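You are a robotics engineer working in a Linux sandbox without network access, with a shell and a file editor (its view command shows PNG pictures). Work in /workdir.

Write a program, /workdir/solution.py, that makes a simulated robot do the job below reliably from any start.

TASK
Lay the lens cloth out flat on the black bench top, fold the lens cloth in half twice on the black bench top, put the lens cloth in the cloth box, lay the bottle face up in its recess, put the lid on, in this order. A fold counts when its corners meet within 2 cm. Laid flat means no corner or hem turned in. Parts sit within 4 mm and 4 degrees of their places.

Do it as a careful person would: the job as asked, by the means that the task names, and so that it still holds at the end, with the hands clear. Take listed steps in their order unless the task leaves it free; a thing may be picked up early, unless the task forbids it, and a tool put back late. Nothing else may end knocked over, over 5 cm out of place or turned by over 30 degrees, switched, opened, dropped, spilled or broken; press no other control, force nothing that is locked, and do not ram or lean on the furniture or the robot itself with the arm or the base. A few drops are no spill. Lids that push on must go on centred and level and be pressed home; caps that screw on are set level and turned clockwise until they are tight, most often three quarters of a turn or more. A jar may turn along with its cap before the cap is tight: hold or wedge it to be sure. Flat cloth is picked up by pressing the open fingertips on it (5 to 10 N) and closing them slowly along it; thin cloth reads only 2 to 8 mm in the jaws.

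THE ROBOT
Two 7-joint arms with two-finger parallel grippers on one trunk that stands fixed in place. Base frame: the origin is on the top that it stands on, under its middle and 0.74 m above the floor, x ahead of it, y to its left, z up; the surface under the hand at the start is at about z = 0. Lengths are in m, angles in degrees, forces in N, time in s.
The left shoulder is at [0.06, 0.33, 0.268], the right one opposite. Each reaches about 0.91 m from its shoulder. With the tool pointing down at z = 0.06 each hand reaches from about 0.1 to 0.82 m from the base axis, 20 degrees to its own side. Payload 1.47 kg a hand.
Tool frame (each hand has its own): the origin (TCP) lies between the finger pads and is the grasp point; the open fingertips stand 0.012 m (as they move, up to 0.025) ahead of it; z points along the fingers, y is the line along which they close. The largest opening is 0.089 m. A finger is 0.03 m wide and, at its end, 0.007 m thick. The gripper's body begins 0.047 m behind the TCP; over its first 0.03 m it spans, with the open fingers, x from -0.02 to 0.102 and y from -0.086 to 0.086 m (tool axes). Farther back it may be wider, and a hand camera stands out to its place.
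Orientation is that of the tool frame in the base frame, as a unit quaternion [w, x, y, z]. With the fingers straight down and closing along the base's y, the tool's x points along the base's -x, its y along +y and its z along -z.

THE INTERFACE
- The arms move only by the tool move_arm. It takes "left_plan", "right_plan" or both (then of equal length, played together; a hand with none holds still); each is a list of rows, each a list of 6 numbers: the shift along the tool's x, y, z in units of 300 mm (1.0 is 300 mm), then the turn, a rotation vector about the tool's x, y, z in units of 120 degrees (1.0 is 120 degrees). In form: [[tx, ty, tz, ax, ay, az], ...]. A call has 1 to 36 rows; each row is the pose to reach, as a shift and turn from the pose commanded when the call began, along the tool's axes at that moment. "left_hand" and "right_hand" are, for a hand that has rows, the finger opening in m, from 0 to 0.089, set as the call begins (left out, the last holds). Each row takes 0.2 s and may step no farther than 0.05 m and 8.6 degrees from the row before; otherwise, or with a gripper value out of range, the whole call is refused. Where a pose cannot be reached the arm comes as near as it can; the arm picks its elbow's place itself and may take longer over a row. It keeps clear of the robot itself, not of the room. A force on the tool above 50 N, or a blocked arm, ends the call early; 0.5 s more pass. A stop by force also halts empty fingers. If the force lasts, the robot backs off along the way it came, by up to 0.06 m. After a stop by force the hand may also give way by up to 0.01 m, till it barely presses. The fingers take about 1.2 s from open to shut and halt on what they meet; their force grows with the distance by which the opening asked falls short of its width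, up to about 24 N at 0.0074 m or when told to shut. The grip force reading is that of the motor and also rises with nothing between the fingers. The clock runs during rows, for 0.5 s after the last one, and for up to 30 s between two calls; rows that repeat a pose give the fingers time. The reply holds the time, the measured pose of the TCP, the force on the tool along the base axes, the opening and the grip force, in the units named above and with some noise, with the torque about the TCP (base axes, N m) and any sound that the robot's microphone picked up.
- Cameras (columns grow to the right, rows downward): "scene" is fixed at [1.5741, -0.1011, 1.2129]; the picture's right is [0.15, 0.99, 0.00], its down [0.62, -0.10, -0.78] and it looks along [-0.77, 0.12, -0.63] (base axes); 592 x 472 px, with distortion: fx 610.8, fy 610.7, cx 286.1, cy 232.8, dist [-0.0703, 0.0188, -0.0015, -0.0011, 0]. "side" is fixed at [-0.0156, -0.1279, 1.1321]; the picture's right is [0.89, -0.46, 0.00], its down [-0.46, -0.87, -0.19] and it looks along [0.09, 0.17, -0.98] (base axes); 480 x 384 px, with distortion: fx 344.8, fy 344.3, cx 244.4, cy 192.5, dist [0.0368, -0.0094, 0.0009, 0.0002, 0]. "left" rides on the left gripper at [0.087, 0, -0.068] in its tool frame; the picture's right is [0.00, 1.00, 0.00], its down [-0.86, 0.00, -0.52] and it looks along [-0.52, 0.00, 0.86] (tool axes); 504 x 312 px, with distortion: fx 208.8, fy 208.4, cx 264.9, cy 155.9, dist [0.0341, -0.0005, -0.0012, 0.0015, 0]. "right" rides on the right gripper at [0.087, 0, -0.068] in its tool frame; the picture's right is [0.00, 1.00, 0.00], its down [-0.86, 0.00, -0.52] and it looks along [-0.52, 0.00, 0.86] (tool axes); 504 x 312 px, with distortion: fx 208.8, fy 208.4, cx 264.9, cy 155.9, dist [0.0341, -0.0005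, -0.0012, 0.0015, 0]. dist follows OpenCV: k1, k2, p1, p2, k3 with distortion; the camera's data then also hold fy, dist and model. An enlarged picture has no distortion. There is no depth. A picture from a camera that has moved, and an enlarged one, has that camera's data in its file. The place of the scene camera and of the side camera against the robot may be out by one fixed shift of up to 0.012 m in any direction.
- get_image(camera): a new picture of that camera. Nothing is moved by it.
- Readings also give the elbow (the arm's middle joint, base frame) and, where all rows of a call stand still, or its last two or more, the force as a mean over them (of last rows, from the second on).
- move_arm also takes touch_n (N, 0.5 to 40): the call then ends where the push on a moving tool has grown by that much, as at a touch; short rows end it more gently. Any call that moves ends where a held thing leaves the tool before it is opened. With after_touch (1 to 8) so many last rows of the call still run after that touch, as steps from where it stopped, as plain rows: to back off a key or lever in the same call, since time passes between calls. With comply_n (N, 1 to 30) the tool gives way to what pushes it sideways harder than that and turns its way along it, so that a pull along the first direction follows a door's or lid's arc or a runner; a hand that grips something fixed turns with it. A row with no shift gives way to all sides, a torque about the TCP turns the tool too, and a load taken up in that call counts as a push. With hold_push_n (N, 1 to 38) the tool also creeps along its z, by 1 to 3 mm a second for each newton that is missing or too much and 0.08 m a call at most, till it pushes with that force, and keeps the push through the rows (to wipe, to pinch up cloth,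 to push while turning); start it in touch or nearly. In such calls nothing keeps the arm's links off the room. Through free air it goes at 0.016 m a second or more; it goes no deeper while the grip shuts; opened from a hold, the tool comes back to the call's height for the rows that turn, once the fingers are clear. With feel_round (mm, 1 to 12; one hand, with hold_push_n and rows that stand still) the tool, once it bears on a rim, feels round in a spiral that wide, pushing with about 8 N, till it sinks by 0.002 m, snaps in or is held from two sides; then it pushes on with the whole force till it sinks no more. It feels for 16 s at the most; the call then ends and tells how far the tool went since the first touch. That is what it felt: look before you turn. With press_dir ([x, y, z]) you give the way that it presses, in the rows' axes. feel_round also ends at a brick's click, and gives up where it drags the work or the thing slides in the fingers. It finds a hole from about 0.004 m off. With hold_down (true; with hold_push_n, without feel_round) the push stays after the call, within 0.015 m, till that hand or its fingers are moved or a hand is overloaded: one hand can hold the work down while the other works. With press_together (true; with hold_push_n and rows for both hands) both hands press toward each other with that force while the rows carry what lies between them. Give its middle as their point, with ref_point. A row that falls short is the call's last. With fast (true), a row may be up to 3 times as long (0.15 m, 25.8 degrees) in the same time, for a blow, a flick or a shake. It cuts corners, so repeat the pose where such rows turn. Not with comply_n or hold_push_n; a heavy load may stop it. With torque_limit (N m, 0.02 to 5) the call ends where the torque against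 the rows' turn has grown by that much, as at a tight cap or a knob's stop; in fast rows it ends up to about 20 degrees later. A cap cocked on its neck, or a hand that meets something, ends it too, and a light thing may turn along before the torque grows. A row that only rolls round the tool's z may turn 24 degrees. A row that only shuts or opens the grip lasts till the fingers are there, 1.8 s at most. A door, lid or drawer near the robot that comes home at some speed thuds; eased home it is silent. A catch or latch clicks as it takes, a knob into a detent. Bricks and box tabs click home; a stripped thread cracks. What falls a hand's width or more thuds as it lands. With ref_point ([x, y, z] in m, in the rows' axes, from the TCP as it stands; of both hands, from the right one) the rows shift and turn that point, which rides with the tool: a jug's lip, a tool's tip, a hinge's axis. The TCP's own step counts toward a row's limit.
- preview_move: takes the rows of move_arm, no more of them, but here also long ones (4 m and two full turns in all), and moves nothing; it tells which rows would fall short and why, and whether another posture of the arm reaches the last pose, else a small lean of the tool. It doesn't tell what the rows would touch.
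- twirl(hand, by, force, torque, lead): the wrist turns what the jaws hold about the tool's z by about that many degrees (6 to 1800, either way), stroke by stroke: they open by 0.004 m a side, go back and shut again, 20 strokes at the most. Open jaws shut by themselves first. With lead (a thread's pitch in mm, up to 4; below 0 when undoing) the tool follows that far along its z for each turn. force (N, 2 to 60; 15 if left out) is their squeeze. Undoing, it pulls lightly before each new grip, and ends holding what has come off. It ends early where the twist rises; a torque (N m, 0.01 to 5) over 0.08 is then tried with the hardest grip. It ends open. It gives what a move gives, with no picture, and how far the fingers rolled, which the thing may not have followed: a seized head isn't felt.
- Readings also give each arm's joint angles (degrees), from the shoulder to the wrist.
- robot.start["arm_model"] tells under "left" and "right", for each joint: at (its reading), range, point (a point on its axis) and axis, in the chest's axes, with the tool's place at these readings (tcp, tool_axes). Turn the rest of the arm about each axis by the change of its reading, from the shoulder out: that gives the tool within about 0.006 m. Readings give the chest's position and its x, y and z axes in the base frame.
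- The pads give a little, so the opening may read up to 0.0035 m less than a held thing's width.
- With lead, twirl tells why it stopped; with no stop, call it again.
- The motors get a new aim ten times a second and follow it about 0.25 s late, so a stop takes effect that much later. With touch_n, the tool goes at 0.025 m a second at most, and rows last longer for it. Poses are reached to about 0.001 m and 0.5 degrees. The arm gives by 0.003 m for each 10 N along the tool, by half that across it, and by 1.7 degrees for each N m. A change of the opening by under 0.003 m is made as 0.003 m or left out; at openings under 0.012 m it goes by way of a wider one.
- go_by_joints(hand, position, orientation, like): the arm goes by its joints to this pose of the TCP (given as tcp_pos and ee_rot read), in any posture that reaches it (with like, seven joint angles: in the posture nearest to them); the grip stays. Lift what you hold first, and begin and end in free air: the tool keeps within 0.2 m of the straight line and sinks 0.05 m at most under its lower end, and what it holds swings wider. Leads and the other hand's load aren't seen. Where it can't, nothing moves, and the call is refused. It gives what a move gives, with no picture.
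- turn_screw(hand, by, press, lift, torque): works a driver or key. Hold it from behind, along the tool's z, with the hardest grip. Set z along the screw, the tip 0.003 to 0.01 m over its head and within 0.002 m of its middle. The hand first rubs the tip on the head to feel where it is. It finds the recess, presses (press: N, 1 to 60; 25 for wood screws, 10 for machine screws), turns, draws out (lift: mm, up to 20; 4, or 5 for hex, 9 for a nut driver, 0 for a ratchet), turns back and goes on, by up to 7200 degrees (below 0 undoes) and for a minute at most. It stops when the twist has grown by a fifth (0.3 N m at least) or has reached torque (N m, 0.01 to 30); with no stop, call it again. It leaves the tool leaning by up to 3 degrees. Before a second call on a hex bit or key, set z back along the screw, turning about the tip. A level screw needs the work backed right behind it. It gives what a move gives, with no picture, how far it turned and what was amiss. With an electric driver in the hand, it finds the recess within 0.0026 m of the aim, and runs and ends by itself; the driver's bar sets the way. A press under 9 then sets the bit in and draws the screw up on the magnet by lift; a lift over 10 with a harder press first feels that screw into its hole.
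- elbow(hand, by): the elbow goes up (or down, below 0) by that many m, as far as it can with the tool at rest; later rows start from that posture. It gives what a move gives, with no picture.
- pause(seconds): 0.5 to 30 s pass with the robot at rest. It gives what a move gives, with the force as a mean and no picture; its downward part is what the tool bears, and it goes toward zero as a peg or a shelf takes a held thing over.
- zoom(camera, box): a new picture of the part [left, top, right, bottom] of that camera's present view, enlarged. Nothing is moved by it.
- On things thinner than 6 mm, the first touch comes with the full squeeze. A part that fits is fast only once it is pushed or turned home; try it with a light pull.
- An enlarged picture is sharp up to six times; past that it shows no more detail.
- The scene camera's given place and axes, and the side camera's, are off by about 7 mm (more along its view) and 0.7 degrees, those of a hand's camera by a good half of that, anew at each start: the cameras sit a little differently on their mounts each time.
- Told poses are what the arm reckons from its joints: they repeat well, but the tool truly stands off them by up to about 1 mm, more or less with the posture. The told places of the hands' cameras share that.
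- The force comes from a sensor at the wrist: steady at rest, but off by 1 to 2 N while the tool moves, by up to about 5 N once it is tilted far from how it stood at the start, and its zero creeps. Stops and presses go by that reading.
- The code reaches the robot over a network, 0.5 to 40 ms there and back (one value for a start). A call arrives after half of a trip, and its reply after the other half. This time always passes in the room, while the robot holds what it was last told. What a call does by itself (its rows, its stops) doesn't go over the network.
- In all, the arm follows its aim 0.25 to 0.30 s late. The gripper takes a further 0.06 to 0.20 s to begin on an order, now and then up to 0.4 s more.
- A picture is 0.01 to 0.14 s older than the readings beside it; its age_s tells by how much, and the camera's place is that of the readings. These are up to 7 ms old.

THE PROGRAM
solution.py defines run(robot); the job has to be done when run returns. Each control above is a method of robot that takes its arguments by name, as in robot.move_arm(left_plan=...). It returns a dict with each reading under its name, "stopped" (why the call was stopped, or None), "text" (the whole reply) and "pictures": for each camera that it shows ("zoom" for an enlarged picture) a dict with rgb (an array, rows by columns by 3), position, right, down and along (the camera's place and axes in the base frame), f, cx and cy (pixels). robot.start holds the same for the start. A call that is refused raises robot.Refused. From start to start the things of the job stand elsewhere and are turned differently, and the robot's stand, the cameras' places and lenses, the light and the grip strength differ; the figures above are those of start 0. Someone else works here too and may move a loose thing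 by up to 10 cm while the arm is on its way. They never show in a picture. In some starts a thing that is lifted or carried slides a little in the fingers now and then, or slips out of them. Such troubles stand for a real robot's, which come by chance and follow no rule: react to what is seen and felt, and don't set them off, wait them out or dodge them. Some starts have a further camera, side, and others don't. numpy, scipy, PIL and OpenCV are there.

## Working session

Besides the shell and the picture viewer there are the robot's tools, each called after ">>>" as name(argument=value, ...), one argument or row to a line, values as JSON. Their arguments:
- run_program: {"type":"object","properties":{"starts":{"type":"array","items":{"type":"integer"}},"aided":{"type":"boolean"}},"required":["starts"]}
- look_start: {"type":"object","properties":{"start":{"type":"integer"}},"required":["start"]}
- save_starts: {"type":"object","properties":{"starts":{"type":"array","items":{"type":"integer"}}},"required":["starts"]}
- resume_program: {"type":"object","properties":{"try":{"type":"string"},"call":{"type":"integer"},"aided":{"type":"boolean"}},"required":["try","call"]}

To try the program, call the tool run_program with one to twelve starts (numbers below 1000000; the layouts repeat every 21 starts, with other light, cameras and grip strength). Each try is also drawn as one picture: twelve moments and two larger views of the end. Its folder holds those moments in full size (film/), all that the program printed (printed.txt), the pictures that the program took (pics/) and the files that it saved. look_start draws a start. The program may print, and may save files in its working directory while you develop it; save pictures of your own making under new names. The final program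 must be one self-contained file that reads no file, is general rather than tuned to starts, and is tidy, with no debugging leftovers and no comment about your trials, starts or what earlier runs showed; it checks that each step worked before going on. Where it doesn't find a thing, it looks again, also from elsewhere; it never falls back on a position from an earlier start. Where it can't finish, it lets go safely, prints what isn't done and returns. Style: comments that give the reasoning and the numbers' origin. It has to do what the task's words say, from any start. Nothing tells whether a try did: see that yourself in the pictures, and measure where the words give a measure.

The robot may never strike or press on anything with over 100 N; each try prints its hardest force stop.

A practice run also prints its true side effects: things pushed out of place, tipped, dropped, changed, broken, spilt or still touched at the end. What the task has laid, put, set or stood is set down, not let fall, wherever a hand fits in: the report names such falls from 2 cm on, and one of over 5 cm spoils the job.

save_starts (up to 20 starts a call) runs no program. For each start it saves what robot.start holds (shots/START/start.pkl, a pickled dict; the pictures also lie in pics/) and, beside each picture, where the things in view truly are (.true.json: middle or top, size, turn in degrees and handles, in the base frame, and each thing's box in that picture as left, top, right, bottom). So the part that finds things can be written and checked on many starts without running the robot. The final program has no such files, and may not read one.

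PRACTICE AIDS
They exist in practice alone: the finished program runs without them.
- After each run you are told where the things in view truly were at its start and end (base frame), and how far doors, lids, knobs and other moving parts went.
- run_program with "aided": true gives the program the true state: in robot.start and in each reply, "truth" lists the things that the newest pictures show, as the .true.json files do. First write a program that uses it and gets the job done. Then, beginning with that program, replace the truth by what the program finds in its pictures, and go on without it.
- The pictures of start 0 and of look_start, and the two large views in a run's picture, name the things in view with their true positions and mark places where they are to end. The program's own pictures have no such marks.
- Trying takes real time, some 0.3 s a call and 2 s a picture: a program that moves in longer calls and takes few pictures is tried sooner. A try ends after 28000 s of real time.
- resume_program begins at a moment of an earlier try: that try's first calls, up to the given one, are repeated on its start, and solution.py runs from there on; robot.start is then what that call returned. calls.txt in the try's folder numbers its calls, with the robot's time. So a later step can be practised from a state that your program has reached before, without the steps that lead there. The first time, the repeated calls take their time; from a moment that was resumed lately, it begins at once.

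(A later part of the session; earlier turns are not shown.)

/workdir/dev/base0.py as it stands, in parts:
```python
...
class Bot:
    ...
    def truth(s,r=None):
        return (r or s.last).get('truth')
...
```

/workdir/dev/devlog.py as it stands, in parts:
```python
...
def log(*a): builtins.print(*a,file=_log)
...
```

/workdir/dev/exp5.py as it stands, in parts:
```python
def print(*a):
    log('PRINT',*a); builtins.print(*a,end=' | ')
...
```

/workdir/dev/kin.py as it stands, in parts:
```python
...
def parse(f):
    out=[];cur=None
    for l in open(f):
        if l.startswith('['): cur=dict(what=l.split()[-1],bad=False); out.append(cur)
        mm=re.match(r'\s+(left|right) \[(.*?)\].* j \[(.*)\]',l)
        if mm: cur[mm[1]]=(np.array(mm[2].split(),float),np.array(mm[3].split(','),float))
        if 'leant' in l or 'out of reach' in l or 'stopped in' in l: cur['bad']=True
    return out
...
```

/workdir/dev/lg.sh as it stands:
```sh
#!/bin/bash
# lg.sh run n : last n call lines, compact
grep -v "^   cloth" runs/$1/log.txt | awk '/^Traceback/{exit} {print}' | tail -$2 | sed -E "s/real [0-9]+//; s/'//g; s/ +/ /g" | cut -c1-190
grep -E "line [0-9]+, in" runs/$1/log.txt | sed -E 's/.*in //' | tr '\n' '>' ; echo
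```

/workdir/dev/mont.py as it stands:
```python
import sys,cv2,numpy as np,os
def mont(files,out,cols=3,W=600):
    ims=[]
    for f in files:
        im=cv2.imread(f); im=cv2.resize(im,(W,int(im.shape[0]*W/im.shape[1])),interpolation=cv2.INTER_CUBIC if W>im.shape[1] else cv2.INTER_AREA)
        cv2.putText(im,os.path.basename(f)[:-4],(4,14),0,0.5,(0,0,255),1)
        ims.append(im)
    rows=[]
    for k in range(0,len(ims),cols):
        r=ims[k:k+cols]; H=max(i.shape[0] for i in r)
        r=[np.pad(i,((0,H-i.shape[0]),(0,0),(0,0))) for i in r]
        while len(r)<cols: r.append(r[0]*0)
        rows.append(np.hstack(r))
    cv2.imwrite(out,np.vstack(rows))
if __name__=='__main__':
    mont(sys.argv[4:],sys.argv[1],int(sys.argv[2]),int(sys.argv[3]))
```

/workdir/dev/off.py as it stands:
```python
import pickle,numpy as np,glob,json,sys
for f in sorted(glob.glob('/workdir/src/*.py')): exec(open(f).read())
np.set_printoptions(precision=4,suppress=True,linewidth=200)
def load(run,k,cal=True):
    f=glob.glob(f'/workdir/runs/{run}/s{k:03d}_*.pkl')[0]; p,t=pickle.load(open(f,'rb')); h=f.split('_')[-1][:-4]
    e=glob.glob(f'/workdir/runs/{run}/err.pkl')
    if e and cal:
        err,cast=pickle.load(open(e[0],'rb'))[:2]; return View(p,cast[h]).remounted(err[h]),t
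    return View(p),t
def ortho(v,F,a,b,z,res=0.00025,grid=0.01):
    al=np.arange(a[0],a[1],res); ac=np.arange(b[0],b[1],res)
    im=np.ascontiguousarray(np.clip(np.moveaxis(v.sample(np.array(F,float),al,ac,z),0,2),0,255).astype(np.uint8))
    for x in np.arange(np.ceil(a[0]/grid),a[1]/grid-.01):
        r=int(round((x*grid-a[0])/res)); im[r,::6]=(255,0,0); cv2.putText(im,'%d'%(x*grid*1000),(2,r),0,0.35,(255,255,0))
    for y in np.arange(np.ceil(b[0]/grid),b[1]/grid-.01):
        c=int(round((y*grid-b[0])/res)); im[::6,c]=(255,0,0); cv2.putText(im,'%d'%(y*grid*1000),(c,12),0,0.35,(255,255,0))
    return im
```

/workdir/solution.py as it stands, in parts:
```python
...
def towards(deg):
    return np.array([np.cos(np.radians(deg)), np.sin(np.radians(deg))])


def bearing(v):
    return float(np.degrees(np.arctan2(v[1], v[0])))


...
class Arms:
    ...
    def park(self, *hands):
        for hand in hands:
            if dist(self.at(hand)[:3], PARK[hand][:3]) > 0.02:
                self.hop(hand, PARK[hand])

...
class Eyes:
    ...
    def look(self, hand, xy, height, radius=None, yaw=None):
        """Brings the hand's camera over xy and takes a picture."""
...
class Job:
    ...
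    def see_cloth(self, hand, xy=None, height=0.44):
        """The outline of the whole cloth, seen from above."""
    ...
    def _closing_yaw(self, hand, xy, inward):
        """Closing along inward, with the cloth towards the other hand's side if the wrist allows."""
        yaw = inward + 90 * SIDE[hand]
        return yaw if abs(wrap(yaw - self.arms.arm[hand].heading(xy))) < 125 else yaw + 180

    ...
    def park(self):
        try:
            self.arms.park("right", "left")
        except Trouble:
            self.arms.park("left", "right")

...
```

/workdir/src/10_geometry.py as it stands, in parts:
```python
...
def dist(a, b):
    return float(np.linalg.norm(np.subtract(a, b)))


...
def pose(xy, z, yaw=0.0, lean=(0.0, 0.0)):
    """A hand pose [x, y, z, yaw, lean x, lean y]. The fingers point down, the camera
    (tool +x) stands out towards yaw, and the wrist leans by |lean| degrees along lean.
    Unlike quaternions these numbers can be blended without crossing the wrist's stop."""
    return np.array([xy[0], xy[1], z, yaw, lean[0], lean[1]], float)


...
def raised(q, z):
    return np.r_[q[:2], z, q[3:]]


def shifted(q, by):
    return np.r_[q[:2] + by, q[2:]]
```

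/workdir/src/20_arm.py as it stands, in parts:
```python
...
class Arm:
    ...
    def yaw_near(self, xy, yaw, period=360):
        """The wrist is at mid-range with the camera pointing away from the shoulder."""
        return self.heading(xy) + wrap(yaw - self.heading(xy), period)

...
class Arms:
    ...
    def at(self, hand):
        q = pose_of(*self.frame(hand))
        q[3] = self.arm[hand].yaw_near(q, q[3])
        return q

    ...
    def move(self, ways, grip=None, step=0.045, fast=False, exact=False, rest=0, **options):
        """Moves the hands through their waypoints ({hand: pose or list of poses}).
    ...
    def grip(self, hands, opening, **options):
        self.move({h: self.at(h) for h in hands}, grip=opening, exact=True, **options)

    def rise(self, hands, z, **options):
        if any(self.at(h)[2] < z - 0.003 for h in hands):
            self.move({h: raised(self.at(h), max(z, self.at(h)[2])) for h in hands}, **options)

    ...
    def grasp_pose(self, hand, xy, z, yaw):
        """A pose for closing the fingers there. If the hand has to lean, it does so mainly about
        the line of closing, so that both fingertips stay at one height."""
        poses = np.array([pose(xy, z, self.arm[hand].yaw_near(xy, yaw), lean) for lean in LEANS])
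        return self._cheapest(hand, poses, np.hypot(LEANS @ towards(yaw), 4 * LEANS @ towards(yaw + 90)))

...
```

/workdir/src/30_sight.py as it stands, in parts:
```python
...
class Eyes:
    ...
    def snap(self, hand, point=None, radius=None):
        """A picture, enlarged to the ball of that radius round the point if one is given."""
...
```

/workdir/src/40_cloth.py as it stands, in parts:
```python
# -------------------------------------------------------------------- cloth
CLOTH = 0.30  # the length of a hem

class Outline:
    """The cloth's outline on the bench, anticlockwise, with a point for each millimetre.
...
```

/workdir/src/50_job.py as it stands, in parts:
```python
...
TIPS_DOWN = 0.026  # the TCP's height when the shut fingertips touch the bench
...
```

View /tmp/m.png

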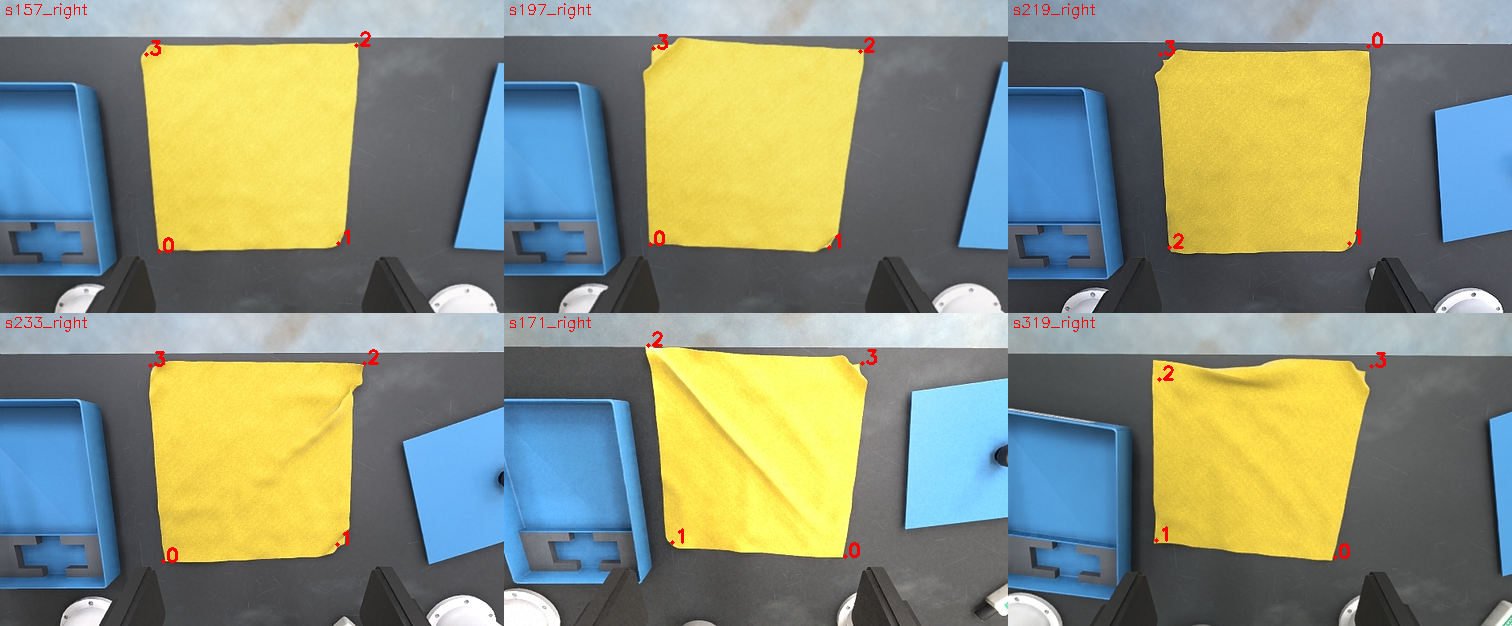

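```bash
cd /workdir && cat > dev/t3.py <<'E'
exec(open('/workdir/dev/off.py').read())
ims=[]
for run,k in (('024_start2',157),('024_start2',197),('024_start5',219)):
    v,t=load(run,k); o=Outline(v); c=np.array(t['lens cloth']['own_corners'])
    res=0.0007
    im=ortho(v,[0,0,0],(0.16,0.54),(-0.14,0.25),0.002,res,0.05)
    for p in c: cv2.circle(im,(int((p[1]+0.14)/res),int((p[0]-0.16)/res)),3,(255,0,0),-1)
    ims.append(im[::-1,::-1]); print(cv2.minAreaRect(o.points.astype(np.float32)),c)
cv2.imwrite('/tmp/m.png',np.hstack(ims)[:,:,::-1])
E
python3 dev/t3.py
```

```text
((0.3474019765853882, 0.04690884053707123), (0.3203904330730438, 0.3194563090801239), 0.33748671412467957) [[ 0.185  0.201  0.001]
 [ 0.202 -0.104  0.005]
 [ 0.506 -0.108  0.005]
 [ 0.496  0.196  0.001]]
((0.34834831953048706, 0.05737590789794922), (0.3216150403022766, 0.3217919170856476), 85.96508026123047) [[ 0.197  0.223  0.001]
 [ 0.195 -0.081  0.01 ]
 [ 0.496 -0.11   0.005]
 [ 0.502  0.19   0.001]]
((0.34534764289855957, 0.035021454095840454), (0.3196546733379364, 0.32183632254600525), 0.20947980880737305) [[ 0.503 -0.117  0.002]
 [ 0.203 -0.109  0.011]
 [ 0.19   0.193  0.001]
 [ 0.491  0.184  0.002]]
```

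View /tmp/m.png

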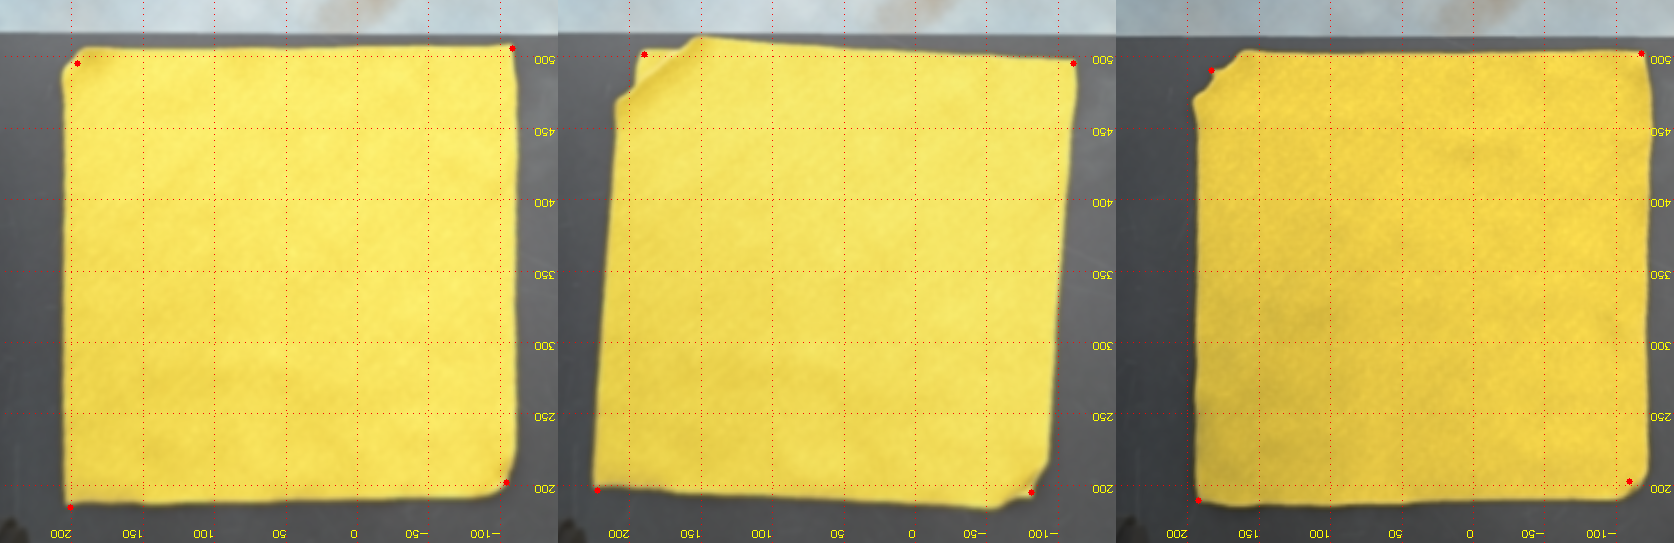

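```bash
cd /workdir && awk '/BEGIN spread 117/,/STATE 237/' runs/024_start2/log.txt | grep -E "zoom|cloth \[|BEGIN|STATE" | sed -E "s/real [0-9]+//; s/'//g; s/ +/ /g" | cut -c1-150; ls runs/024_start2/*.png | tr '\n' ' ' | sed 's#runs/024_start2/##g'
```

```text
BEGIN spread 117
[#120 196s ] zoom {camera: right, box: [174, 31, 355, 212]}
 cloth [[0.222, 0.181, 0.015], [0.165, -0.107, 0.005], [0.464, -0.143, 0.002], [0.467, 0.133, 0.004]] 0.83 top 0.028
[#132 219s ] zoom {camera: left, box: [174, 32, 355, 213]}
 cloth [[0.246, 0.168, 0.014], [0.175, -0.113, 0.005], [0.454, -0.131, 0.042], [0.471, 0.129, 0.003]] 0.81 top 0.042
[#157 261s ] zoom {camera: right, box: [145, 2, 384, 242]}
 cloth [[0.185, 0.201, 0.001], [0.202, -0.104, 0.005], [0.506, -0.108, 0.005], [0.496, 0.196, 0.001]] 1.0 top 0.012
STATE 157 1.0
BEGIN spread 157
[#161 267s ] zoom {camera: left, box: [173, 31, 355, 213]}
 cloth [[0.185, 0.201, 0.001], [0.202, -0.104, 0.005], [0.506, -0.108, 0.005], [0.496, 0.196, 0.001]] 1.0 top 0.012
[#172 284s ] zoom {camera: right, box: [175, 32, 355, 212]}
 cloth [[0.202, 0.218, 0.001], [0.213, -0.089, 0.005], [0.518, -0.096, 0.005], [0.485, 0.186, 0.02]] 0.98 top 0.03
[#197 326s ] zoom {camera: right, box: [145, 2, 385, 242]}
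 cloth [[0.197, 0.223, 0.001], [0.195, -0.081, 0.01], [0.496, -0.11, 0.005], [0.502, 0.19, 0.001]] 0.99 top 0.012
STATE 197 0.99
BEGIN spread 197
[#201 332s ] zoom {camera: left, box: [173, 31, 355, 213]}
 cloth [[0.197, 0.223, 0.001], [0.195, -0.081, 0.01], [0.496, -0.11, 0.005], [0.502, 0.19, 0.001]] 0.99 top 0.012
[#212 350s ] zoom {camera: right, box: [174, 32, 355, 212]}
 cloth [[0.213, 0.235, 0.001], [0.206, -0.069, 0.01], [0.507, -0.102, 0.005], [0.49, 0.18, 0.019]] 0.98 top 0.03
[#237 391s ] zoom {camera: right, box: [144, 2, 384, 242]}
 cloth [[0.195, 0.222, 0.001], [0.193, -0.082, 0.01], [0.494, -0.11, 0.006], [0.498, 0.191, 0.001]] 0.99 top 0.012
STATE 237 0.99
film.png s006_left.png s008_left.png s010_left.png s012_left.png s014_left.png s017_right.png s019_right.png s021_right.png s023_right.png s025_right.png s027_right.png s029_right.png s032_right.png s035_left.png s048_right.png s050_right.png s067_left.png s069_left.png s099_right.png s101_right.png s117_right.png s120_right.png s132_left.png s157_right.png s161_left.png s172_right.png s197_right.png s201_left.png s212_right.png s237_right.png s239_right.png s253_left.png s255_left.png s287_right.png s289_right.png s303_right.png s306_right.png s318_left.png s340_right.png s344_left.png s355_right.png 
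```

```bash
cd /workdir && awk '/BEGIN spread 117/,/STATE 157/' runs/024_start2/log.txt | grep -v "cloth \[" | sed -E "s/real [0-9]+//; s/'//g; s/ +/ /g; s/ j \[.*//" | cut -c1-130 | tail -52
```

```text
 left [ 0.461 0.117 0.026 -50.055 -0.256 -0.007] F [-2.6, -1.2, 9.5] w 0.0025 10.4
[#139 234s ] move_arm {left_plan: 1, left_hand: 0.009}
 left [ 0.46 0.117 0.027 -50.055 -0.256 -0.007] F [-0.1, -0.2, 0.5] w 0.0084 0.1
[#140 235s ] move_arm {left_plan: 1, left_hand: 0.0}
 left [ 0.46 0.116 0.026 -50.055 -0.256 -0.007] F [-0.3, -0.7, 0.2] w 0.0019 28.3
[#141 236s ] move_arm {left_plan: 1}
 left [ 0.459 0.119 0.045 -49.542 -0.256 -0.008] F [-0.6, -0.7, -0.4] w 0.0019 27.5
[#142 238s ] move_arm {left_plan: 9, right_plan: 9}
 left [ 0.399 0.15 0.339 -45.072 2.937 -0.102] F [-0.4, -0.4, -0.9] w 0.0019 27.8
 right [ 0.397 -0.07 0.339 44.922 2.636 0.222] F [0.1, 0.0, -0.5] w 0.0019 12.1
[#143 239s ] move_arm {left_plan: 3, right_plan: 3}
 left [ 0.399 0.15 0.341 -45.178 2.089 0.248] F [-0.2, -0.6, -0.5] w 0.0019 28.1
 right [ 0.399 -0.071 0.341 45.028 2. -0.039] F [-0.1, -0.2, 0.1] w 0.0019 12.9
[#144 240s ] move_arm {left_plan: 3, right_plan: 3}
 left [ 0.398 0.155 0.341 -44.667 2.275 -0.191] F [-0.2, -0.7, -0.6] w 0.0019 27.7
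 right [ 0.398 -0.074 0.34 44.922 2.468 0.028] F [0.8, 0.2, 0.2] w 0.0019 12.3
[#145 242s ] move_arm {left_plan: 3, right_plan: 3}
 left [ 0.398 0.16 0.339 -44.667 2.275 -0.191] F [-0.3, -0.6, -0.6] w 0.0019 27.8
 right [ 0.397 -0.08 0.34 44.922 2.468 0.028] F [0.1, 0.2, 0.5] w 0.0019 12.8
[#146 243s ] move_arm {left_plan: 3, right_plan: 3}
 left [ 0.398 0.165 0.341 -45.178 2.539 0.433] F [-0.4, -0.7, -0.7] w 0.0019 28.1
 right [ 0.399 -0.085 0.34 44.922 2.468 0.028] F [-0.1, -0.1, 0.2] w 0.0019 11.9
[#147 244s ] move_arm {left_plan: 3, right_plan: 3}
 left [ 0.398 0.17 0.34 -44.667 2.275 -0.191] F [-0.4, -1.3, -0.7] w 0.0019 28.0
 right [ 0.398 -0.09 0.34 44.922 2.045 -0.147] F [0.2, 0.7, 0.5] w 0.0019 12.7
[#148 245s ] move_arm {left_plan: 3, right_plan: 3}
 left [ 0.398 0.173 0.341 -44.816 2.257 0.061] F [-0.5, -4.5, -0.8] w 0.0019 27.8
 right [ 0.397 -0.093 0.341 45.072 2.408 -0.118] F [0.4, 3.9, -0.3] w 0.0019 12.5
PRINT hem 0.264
[#149 247s ] move_arm {left_plan: 8, right_plan: 8}
 left [ 0.199 0.173 0.32 -44.834 41.888 0.094] F [-0.3, -4.0, -0.5] w 0.0019 27.9
 right [ 0.199 -0.093 0.32 44.994 42.067 0.162] F [0.3, 4.2, 1.2] w 0.0019 13.1
[#150 250s ] move_arm {left_plan: 14, right_plan: 14}
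 left [ 0.471 0.172 0.03 -44.922 0.274 -0.237] F [-0.9, -2.4, -0.5] w 0.0019 27.3
 right [ 0.473 -0.092 0.032 44.561 0.256 -0.019] F [0.5, 1.7, 0.6] w 0.0019 12.5
[#151 252s ] move_arm {left_plan: 1, right_plan: 1, left_hand: 0.03, right_hand: 0.03}
 left [ 0.471 0.173 0.03 -44.922 0.274 -0.237] F [-0.6, -0.5, -0.7] w 0.0301 0.2
 right [ 0.472 -0.093 0.032 45.134 0.15 -0.062] F [0.0, -0.2, 0.1] w 0.0301 0.1
[#152 253s ] move_arm {left_plan: 4, right_plan: 4}
 left [ 0.496 0.198 0.029 -44.922 0.38 -0.281] F [-0.4, -0.8, -0.6] w 0.0301 0.0
 right [ 0.497 -0.118 0.03 45.134 0.299 -0.124] F [0.0, -0.2, 0.1] w 0.0301 0.1
[#153 254s ] move_arm {left_plan: 1, right_plan: 1, fast: True}
 left [ 0.496 0.198 0.121 -44.922 0.168 -0.193] F [-0.2, -0.5, -0.8] w 0.0301 0.0
 right [ 0.497 -0.118 0.119 45.134 0.15 -0.062] F [0.5, -0.2, -0.1] w 0.0301 0.1
[#154 256s ] go_by_joints {}
 left [ 0.42 0.45 0.26 0.115 -0.115 -0. ] F [-0.4, -0.5, -0.7] w 0.0301 0.1
[#155 258s ] go_by_joints {}
 right [ 0.316 0.04 0.348 -0.116 -18.059 -0.212] F [0.1, -0.1, 0.1] w 0.0301 0.1
[#156 261s ] move_arm {right_plan: 1, right_hand: 0.089}
 right [ 0.317 0.04 0.348 -0.116 -18.058 -0.097] F [0.5, -0.5, 0.2] w 0.0883 0.1
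[#157 261s ] zoom {camera: right, box: [145, 2, 384, 242]}
STATE 157 1.0
```

```bash
cd /workdir && cat > mk.sh <<'E'
#!/bin/bash
cat src/*.py > solution.py
[ -n "$1" ] && cat dev/devlog.py $1 >> solution.py
if [ -n "$2" ]; then python3 - >> solution.py <<P
import pickle,numpy as np
e,c,t=pickle.load(open('runs/$2/err.pkl','rb'))
f=lambda d:{k:np.array(v).tolist() for k,v in d.items()}
print('STATE=',(f(e),f(c),[np.array(x).tolist() for x in t]))
P
fi
python3 -c "import ast;ast.parse(open('solution.py').read())"
E
cat >> dev/devlog.py <<'E'
def print(*a):
    log('PRINT',*a); builtins.print(*a,end=' | ')
def save(J): pickle.dump((J.eyes.error,J.eyes.cast,(J.box,J.lid,J.bottle,J.place)),open('err.pkl','wb'))
def resume(r):
    J=Job(r); e,c,t=STATE
    J.eyes.error={k:np.array(v) for k,v in e.items()}; J.eyes.cast={k:np.array(v) for k,v in c.items()}
    J.box,J.lid,J.bottle,J.place=[np.array(x) for x in t]; save(J)
    return J
def watch(J,names):
    r=J.arms.robot
    for n in names:
        def w(n=n,f=getattr(J,n)):
            def g(*a,**k):
                log('BEGIN',n,r.n); builtins.print('%s#%d'%(n,r.n),end=' '); return f(*a,**k)
            return g
        setattr(J,n,w())
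    f0=J.see_cloth
    def see(*a,**k):
        o=f0(*a,**k); t=r.truth.get('lens cloth')
        if t: log('STATE',r.n,t['lies_open']); builtins.print('[#%d open %s]'%(r.n,t['lies_open']),end=' ')
        return o
    J.see_cloth=see
def TC(r): return np.array(r.truth['lens cloth']['own_corners'])
E
sed -i 's/^CLOTH = 0.30 /CLOTH = 0.315 /' src/40_cloth.py
cat > dev/exp6.py <<'E'
def main(r):
    J=resume(r); A=J.arms; E=J.eyes
    o=J.see_cloth('right'); c=TC(r)
    for i in (1,2):
        inw=bearing(c[:,:2].mean(0)-c[i,:2]); p=c[i,:2]+0.015*towards(inw)
        E.look('right',p,0.15,0.05,J._closing_yaw('right',p,inw))
    A.park('right')
    for i in (3,0):
        inw=bearing(c[:,:2].mean(0)-c[i,:2]); p=c[i,:2]+0.015*towards(inw)
        try: E.look('left',p,0.15,0.05,J._closing_yaw('left',p,inw))
        except Trouble as t: print(t)
E
./mk.sh dev/exp6.py 024_start2
```

```text
(no output)
```

>>> resume_program(
  try="024_start2",
  call=197,
  aided=true,
)

```text
start 2: the program ran to its end; ended at 346 s after 17 calls; force stops 0; side effects: none; picture: runs/025_start2/film.png
truly, at the start (base frame, m): lens cloth middle [0.244, 0.02, 0.02], its own corners [[0.269, -0.047, 0.001], [0.246, 0.034, 0.001], [0.214, 0.162, 0.001], [0.307, 0.046, 0.001]], 20% lying open; black bench top top [0.165, 0.03, 0.0], turned 90.0 degrees; cloth box top [0.343, 0.38, 0.004], turned 90.0 degrees; cleaner bottle middle [0.023, -0.206, 0.014], turned -93.0 degrees; box lid middle [0.331, -0.409, 0.019], turned 87.0 degrees; cloth box middle [0.305, 0.38, 0.025], turned 90.0 degrees
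truly, at the end (base frame, m): lens cloth middle [0.348, 0.055, 0.001], its own corners [[0.197, 0.223, 0.001], [0.195, -0.081, 0.01], [0.496, -0.11, 0.005], [0.502, 0.19, 0.001]], 99% lying open; black bench top top [0.165, 0.03, 0.0], turned 90.0 degrees; cloth box top [0.343, 0.38, 0.004], turned 90.0 degrees; cleaner bottle middle [0.023, -0.206, 0.014], turned -93.0 degrees; box lid middle [0.331, -0.409, 0.019], turned 87.0 degrees; cloth box middle [0.305, 0.38, 0.025], turned 90.0 degrees
```

```bash
cd /workdir && python3 dev/mont.py /tmp/m.png 4 400 $(ls runs/025_start2/s0*.png | tail -4)
```

```text
(no output)
```

View /tmp/m.png

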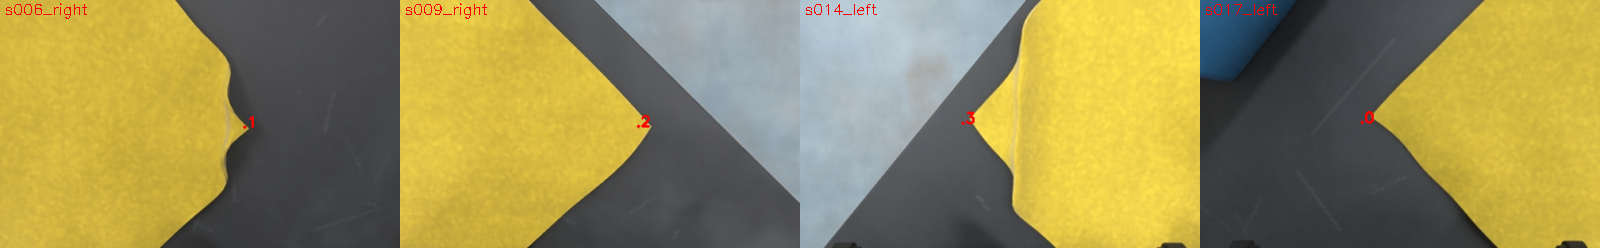

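```bash
cd /workdir && cat > dev/exp6.py <<'E'
def peek(J,h,i,tag):
    r=J.arms.robot; c=TC(r); inw=bearing(c[:,:2].mean(0)-c[i,:2]); p=c[i,:2]+0.015*towards(inw)
    J.eyes.look(h,p,0.15,0.05,J._closing_yaw(h,p,inw)); c=TC(r)
    print(tag,'#%d'%r.n,c[i],'sides',[round(dist(c[i],c[(i+k)%4]),3) for k in (1,2,3)],'top',r.truth['lens cloth']['top_z'])
    return c[i,:2],inw
def press(J,h,p,inw,w,f):
    A=J.arms; q=A.grasp_pose(h,p,TIPS_DOWN,J._closing_yaw(h,p,inw))
    A.move({h:[raised(q,0.06),raised(q,0.042)]},grip=w,rest=4); A.move({h:raised(q,0.018)},exact=True,touch_n=3)
    A.grip([h],w,rest=3,hold_push_n=f)
def main(r):
    J=resume(r); A=J.arms; E=J.eyes
    o=J.see_cloth('right')
    p,inw=peek(J,'right',1,'before')
    press(J,'right',p+0.008*towards(inw),inw,0.0,10); A.rise(['right'],0.08)
    p,inw=peek(J,'right',1,'pressed')
    press(J,'right',p+0.02*towards(inw),inw,0.026,5); A.grip(['right'],0.07,rest=3,hold_push_n=5); A.rise(['right'],0.08)
    p,inw=peek(J,'right',1,'splayed')
    A.park('right')
    p,inw=peek(J,'left',3,'before')
    press(J,'left',p+0.028*towards(inw),inw,0.036,5); A.grip(['left'],0.07,rest=3,hold_push_n=5); A.rise(['left'],0.08)
    p,inw=peek(J,'left',3,'splayed')
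    E.look('left',J.place,0.44,0.25,0)
E
./mk.sh dev/exp6.py 024_start2
```

```text
(no output)
```

>>> resume_program(
  try="024_start2",
  call=197,
  aided=true,
)

```text
start 2: the program ran to its end; ended at 374 s after 40 calls; force stops 0; side effects: none; picture: runs/026_start2/film.png
truly, at the start (base frame, m): lens cloth middle [0.244, 0.02, 0.02], its own corners [[0.269, -0.047, 0.001], [0.246, 0.034, 0.001], [0.214, 0.162, 0.001], [0.307, 0.046, 0.001]], 20% lying open; black bench top top [0.165, 0.03, 0.0], turned 90.0 degrees; cloth box top [0.343, 0.38, 0.004], turned 90.0 degrees; cleaner bottle middle [0.023, -0.206, 0.014], turned -93.0 degrees; box lid middle [0.331, -0.409, 0.019], turned 87.0 degrees; cloth box middle [0.305, 0.38, 0.025], turned 90.0 degrees
truly, at the end (base frame, m): lens cloth middle [0.344, 0.052, 0.001], its own corners [[0.194, 0.22, 0.001], [0.188, -0.086, 0.008], [0.493, -0.112, 0.006], [0.508, 0.194, 0.001]], 100% lying open; black bench top top [0.165, 0.03, 0.0], turned 90.0 degrees; cloth box top [0.343, 0.38, 0.004], turned 90.0 degrees; cleaner bottle middle [0.023, -0.206, 0.014], turned -93.0 degrees; box lid middle [0.331, -0.409, 0.019], turned 87.0 degrees
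before #6 [ 0.195 -0.081  0.01 ] sides [0.302, 0.41, 0.304] top 0.012 | pressed #14 [ 0.194 -0.081  0.009] sides [0.303, 0.41, 0.304] top 0.011 | splayed #23 [ 0.188 -0.086  0.008] sides [0.306, 0.417, 0.306] top 0.009 | before #28 [0.501 0.189 0.005] sides [0.309, 0.417, 0.301] top 0.009 | splayed #37 [0.508 0.194 0.001] sides [0.315, 0.425, 0.306] top 0.009 |
```

```bash
cd /workdir && python3 dev/mont.py /tmp/m.png 3 400 $(ls runs/026_start2/s0*.png | tail -6)
```

```text
(no output)
```

View /tmp/m.png

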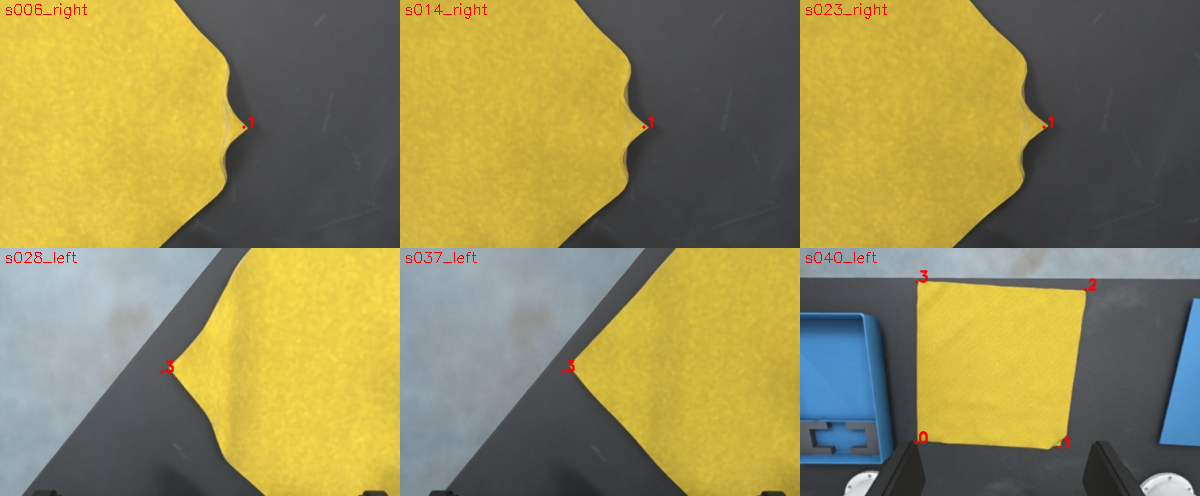

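```bash
cd /workdir && python3 - <<'E'
s=open('dev/exp6.py').read()
s=s[:s.index('def main')]
open('dev/lib6.py','w').write(s+'''
def graze(J,h,p,yaw,lean=28):
    A=J.arms; q=pose(p+0.03*towards(yaw),0.05,A.arm[h].yaw_near(p,yaw),lean*towards(yaw))
    A.move({h:[raised(A.at(h),0.12),raised(q,0.12),q]},exact=True); J.eyes.snap(h,np.r_[p,0.005],0.035); A.rise([h],0.12)
''')
open('dev/exp6.py','w').write(open('dev/lib6.py').read()+'''
def main(r):
    J=resume(r); A=J.arms; E=J.eyes
    o=J.see_cloth('right')
    p,inw=peek(J,'right',1,'before')
    for yaw in (inw+90,inw-90,inw,inw+125):
        try: graze(J,'right',p+0.008*towards(inw),yaw)
        except Trouble as t: print(yaw,t)
''')
E
./mk.sh dev/exp6.py 024_start2
```

```text
(no output)
```

>>> resume_program(
  try="024_start2",
  call=197,
  aided=true,
)

```text
start 2: the program ran to its end; ended at 348 s after 15 calls; force stops 0; side effects: none; picture: runs/027_start2/film.png
truly, at the start (base frame, m): lens cloth middle [0.244, 0.02, 0.02], its own corners [[0.269, -0.047, 0.001], [0.246, 0.034, 0.001], [0.214, 0.162, 0.001], [0.307, 0.046, 0.001]], 20% lying open; black bench top top [0.165, 0.03, 0.0], turned 90.0 degrees; cloth box top [0.343, 0.38, 0.004], turned 90.0 degrees; cleaner bottle middle [0.023, -0.206, 0.014], turned -93.0 degrees; box lid middle [0.331, -0.409, 0.019], turned 87.0 degrees; cloth box middle [0.305, 0.38, 0.025], turned 90.0 degrees
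truly, at the end (base frame, m): lens cloth middle [0.348, 0.055, 0.001], its own corners [[0.197, 0.223, 0.001], [0.195, -0.081, 0.01], [0.496, -0.11, 0.005], [0.502, 0.19, 0.001]], 99% lying open; black bench top top [0.165, 0.03, 0.0], turned 90.0 degrees; cloth box top [0.343, 0.38, 0.004], turned 90.0 degrees; cleaner bottle middle [0.023, -0.206, 0.014], turned -93.0 degrees; box lid middle [0.331, -0.409, 0.019], turned 87.0 degrees; cloth box middle [0.305, 0.38, 0.025], turned 90.0 degrees; yellow test lead middle [0.373, 0.786, 0.003]; yellow lead plug middle [0.253, 0.764, 0.006], turned 90.0 degrees
before #6 [ 0.195 -0.081  0.01 ] sides [0.302, 0.41, 0.304] top 0.012 | 166.83115029002684 the right arm has no room that way |
```

```bash
cd /workdir && python3 dev/mont.py /tmp/m.png 2 600 $(ls runs/027_start2/s0*.png | tail -n +3)
```

```text
(no output)
```

View /tmp/m.png

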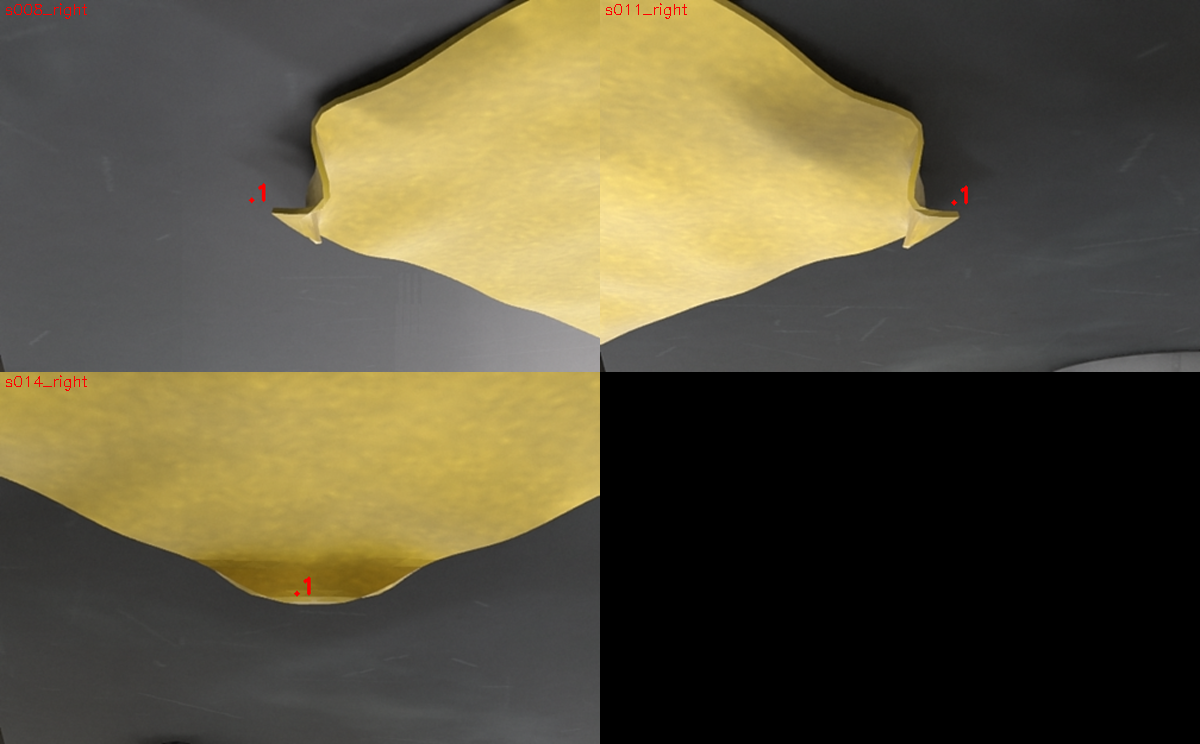

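```bash
cd /workdir && cat dev/lib6.py - > dev/exp6.py <<'E'
def main(r):
    J=resume(r); A=J.arms; E=J.eyes
    o=J.see_cloth('right')
    p,inw=peek(J,'right',1,'before')
    press(J,'left',p+0.30*towards(inw),inw+180,0.03,10); A.grip(['left'],0.03,rest=2,hold_push_n=10,hold_down=True)
    for f in (3,8):
        press(J,'right',p+0.03*towards(inw),inw,0.0,f)
        A.move({'right':shifted(A.at('right'),-0.06*towards(inw))},step=0.01,exact=True,hold_push_n=f); A.rise(['right'],0.08)
        p,inw=peek(J,'right',1,'stroked %d'%f)
E
./mk.sh dev/exp6.py 024_start2
```

```text
(no output)
```

>>> resume_program(
  try="024_start2",
  call=197,
  aided=true,
)

```text
start 2: the program ran to its end; ended at 361 s after 28 calls; force stops 0; side effects: lens cloth is still touched; picture: runs/028_start2/film.png
truly, at the start (base frame, m): lens cloth middle [0.244, 0.02, 0.02], its own corners [[0.269, -0.047, 0.001], [0.246, 0.034, 0.001], [0.214, 0.162, 0.001], [0.307, 0.046, 0.001]], 20% lying open; black bench top top [0.165, 0.03, 0.0], turned 90.0 degrees; cloth box top [0.343, 0.38, 0.004], turned 90.0 degrees; cleaner bottle middle [0.023, -0.206, 0.014], turned -93.0 degrees; box lid middle [0.331, -0.409, 0.019], turned 87.0 degrees; cloth box middle [0.305, 0.38, 0.025], turned 90.0 degrees
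truly, at the end (base frame, m): lens cloth middle [0.355, 0.059, 0.004], its own corners [[0.204, 0.208, 0.001], [0.202, -0.068, 0.01], [0.486, -0.107, 0.006], [0.505, 0.187, 0.003]], 86% lying open; black bench top top [0.165, 0.03, 0.0], turned 90.0 degrees; cloth box top [0.343, 0.38, 0.004], turned 90.0 degrees; cleaner bottle middle [0.023, -0.206, 0.014], turned -93.0 degrees; box lid middle [0.331, -0.409, 0.019], turned 87.0 degrees; cloth box middle [0.305, 0.38, 0.025], turned 90.0 degrees
before #6 [ 0.195 -0.081  0.01 ] sides [0.302, 0.41, 0.304] top 0.012 | stroked 3 #19 [ 0.182 -0.093  0.006] sides [0.301, 0.428, 0.299] top 0.01 | stroked 8 #28 [ 0.202 -0.068  0.01 ] sides [0.287, 0.396, 0.276] top 0.019 |
```

```bash
cd /workdir && python3 dev/mont.py /tmp/m.png 3 400 $(ls runs/028_start2/s0*.png | tail -n +2); dev/lg.sh 028_start2 40 | grep -A1 hold_push
```

```text
[#10 337s ] move_arm {left_plan: 3, hold_push_n: 10, hold_down: True, left_hand: 0.03}
 left [ 0.42 0.118 0.026 -48.67 -0.199 -0.162] F [-2.7, 1.1, 10.6] w 0.0304 1.0 j [10, 13, 18, 139, -9, 27, -10]
--
[#13 342s ] move_arm {right_plan: 4, hold_push_n: 3, right_hand: 0.0}
 right [ 0.218 -0.061 0.026 -48.158 -0.105 0.047] F [0.1, 0.4, 2.8] w 0.0 22.6 j [45, -2, 14, 161, 1, 21, 106]
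[#14 344s ] move_arm {right_plan: 7, hold_push_n: 3}
 right [ 0.173 -0.101 0.026 -48.053 -0.047 -0.105] F [1.4, 1.3, 2.4] w 0.0 22.1 j [51, -13, 15, 172, 10, 21, 105]
--
[#22 354s ] move_arm {right_plan: 4, hold_push_n: 8, right_hand: 0.0}
 right [ 0.205 -0.073 0.026 -48.774 0.01 -0.256] F [0.3, 0.1, 4.9] w 0.0 20.0 j [56, -5, 4, 164, 1, 20, 108]
[#23 356s ] move_arm {right_plan: 6, hold_push_n: 8}
 right [ 0.162 -0.109 0.026 -48.926 -0.693 -0.692] F [4.2, 2.9, 7.8] w 0.0 19.9 j [59, -16, 7, 175, 4, 20, 111]
```

View /tmp/m.png

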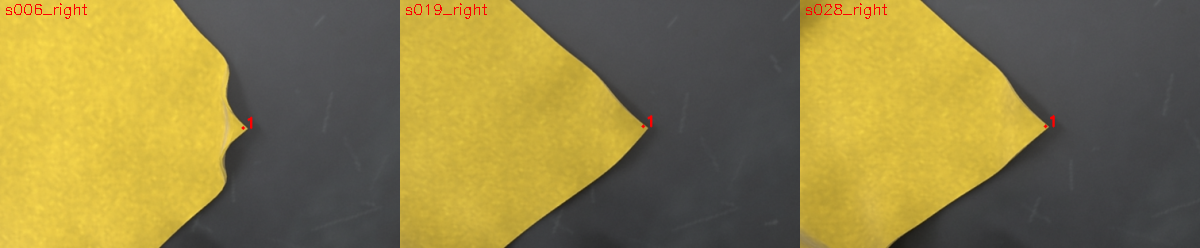

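```bash
cd /workdir && cat > dev/t4.py <<'E'
import re,glob,numpy as np,sys,ast
np.set_printoptions(precision=3,suppress=True,linewidth=200)
for f in sorted(glob.glob('runs/%s_*/log.txt'%sys.argv[1])):
    L=open(f).read().split('\n')
    for i,l in enumerate(L):
        if l.startswith('PRINT diagonal'):
            js=[j for j in range(i,len(L)) if L[j].startswith('STATE')][:2]
            if len(js)<2: continue
            c=np.array(ast.literal_eval(re.search(r'\[\[.*\]\]',L[js[0]-1]).group()))
            d=[np.linalg.norm(c[0]-c[2]),np.linalg.norm(c[1]-c[3])]; k=int(np.argmin(d))
            ws=[]
            for j in range(js[0],js[1]):
                m=re.search(r'(left|right) \[\s*\S+\s+\S+\s+(\S+).* w (\S+) (\S+) j',L[j])
                if m and 0.04<float(m.group(2))<0.055 and float(m.group(3))<0.012: ws.append(m.group(3))
            print(f[5:-8],l[6:20],L[js[0]],'apexes',k,'%.3f'%d[k],c[k],c[k+2],'w',ws,'->',L[js[1]])
E
python3 dev/t4.py 024
```

```text
024_start1 diagonal 0.390 STATE 101 0.47 apexes 1 0.021 [0.466 0.166 0.017] [0.453 0.163 0.001] w ['0.0036'] -> STATE 119 0.53
024_start1 diagonal 0.350 STATE 177 0.52 apexes 1 0.124 [0.493 0.167 0.014] [0.375 0.13  0.001] w ['0.0024'] -> STATE 195 0.67
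024_start1 diagonal 0.370 STATE 357 0.47 apexes 1 0.026 [0.452 0.131 0.012] [0.441 0.152 0.001] w ['0.0029'] -> STATE 373 0.57
024_start2 diagonal 0.390 STATE 99 0.53 apexes 1 0.058 [0.464 0.19  0.007] [0.467 0.132 0.001] w ['0.0028'] -> STATE 117 0.83
024_start2 diagonal 0.390 STATE 287 0.49 apexes 1 0.054 [0.461 0.149 0.001] [0.508 0.174 0.008] w ['0.0028'] -> STATE 303 0.89
024_start20 diagonal 0.390 STATE 101 0.58 apexes 1 0.058 [ 0.483 -0.26   0.001] [ 0.438 -0.223  0.001] w ['0.0012'] -> STATE 120 0.87
024_start20 diagonal 0.370 STATE 168 0.58 apexes 0 0.073 [ 0.433 -0.195  0.001] [ 0.503 -0.214  0.001] w ['0.002'] -> STATE 189 0.58
024_start20 diagonal 0.350 STATE 259 0.45 apexes 1 0.054 [ 0.467 -0.164  0.001] [ 0.44 -0.21  0.01] w ['0.0027'] -> STATE 278 0.64
024_start20 diagonal 0.350 STATE 378 0.58 apexes 1 0.102 [ 0.432 -0.163  0.001] [ 0.481 -0.252  0.009] w ['0.0024'] -> STATE 395 0.71
024_start20 diagonal 0.390 STATE 442 0.47 apexes 1 0.050 [ 0.46  -0.191  0.003] [ 0.467 -0.24   0.01 ] w ['0.0027'] -> STATE 461 0.45
024_start3 diagonal 0.380 STATE 114 0.53 apexes 1 0.072 [ 0.484 -0.253  0.001] [ 0.425 -0.212  0.003] w ['0.0022'] -> STATE 133 0.67
024_start3 diagonal 0.390 STATE 287 0.46 apexes 1 0.030 [ 0.465 -0.215  0.001] [ 0.47  -0.245  0.001] w ['0.0032'] -> STATE 306 0.5
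024_start3 diagonal 0.380 STATE 354 0.39 apexes 1 0.019 [ 0.406 -0.192  0.001] [ 0.425 -0.195  0.001] w ['0.004'] -> STATE 371 0.45
024_start5 diagonal 0.360 STATE 96 0.5 apexes 1 0.055 [0.436 0.136 0.002] [0.453 0.188 0.004] w ['0.0028'] -> STATE 114 0.5
024_start5 diagonal 0.390 STATE 162 0.55 apexes 1 0.084 [0.492 0.184 0.001] [0.43  0.128 0.009] w ['0.0024'] -> STATE 180 0.74
024_start5 diagonal 0.370 STATE 362 0.43 apexes 1 0.031 [0.459 0.134 0.01 ] [0.439 0.157 0.007] w ['0.0032'] -> STATE 380 0.52
```

```bash
cd /workdir && cat > dev/t5.py <<'E'
import re,glob,sys
fs=[];gs=[]
for f in sorted(glob.glob('runs/%s_*/log.txt'%sys.argv[1])):
    L=open(f).read().split('\n'); z=[]
    for i,l in enumerate(L):
        m=re.match(r'\[#(\d+) .*zoom',l)
        if m: z.append(int(m.group(1)))
        if l.startswith('PRINT diagonal'):
            fs.append(glob.glob(f[:-7]+'s%03d_*.png'%z[-2])[0])
            for l2 in L[i:]:
                if l2.startswith('STATE'): gs.append(glob.glob(f[:-7]+'s%03d_*.png'%int(l2.split()[1]))[0]); break
print(' '.join(fs if sys.argv[2]=='trail' else gs))
E
python3 dev/mont.py /tmp/m.png 4 400 $(python3 dev/t5.py 024 trail | cut -d' ' -f1-16); python3 dev/mont.py /tmp/m2.png 4 400 $(python3 dev/t5.py 024 tri | cut -d' ' -f1-16)
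```

```text
(no output)
```

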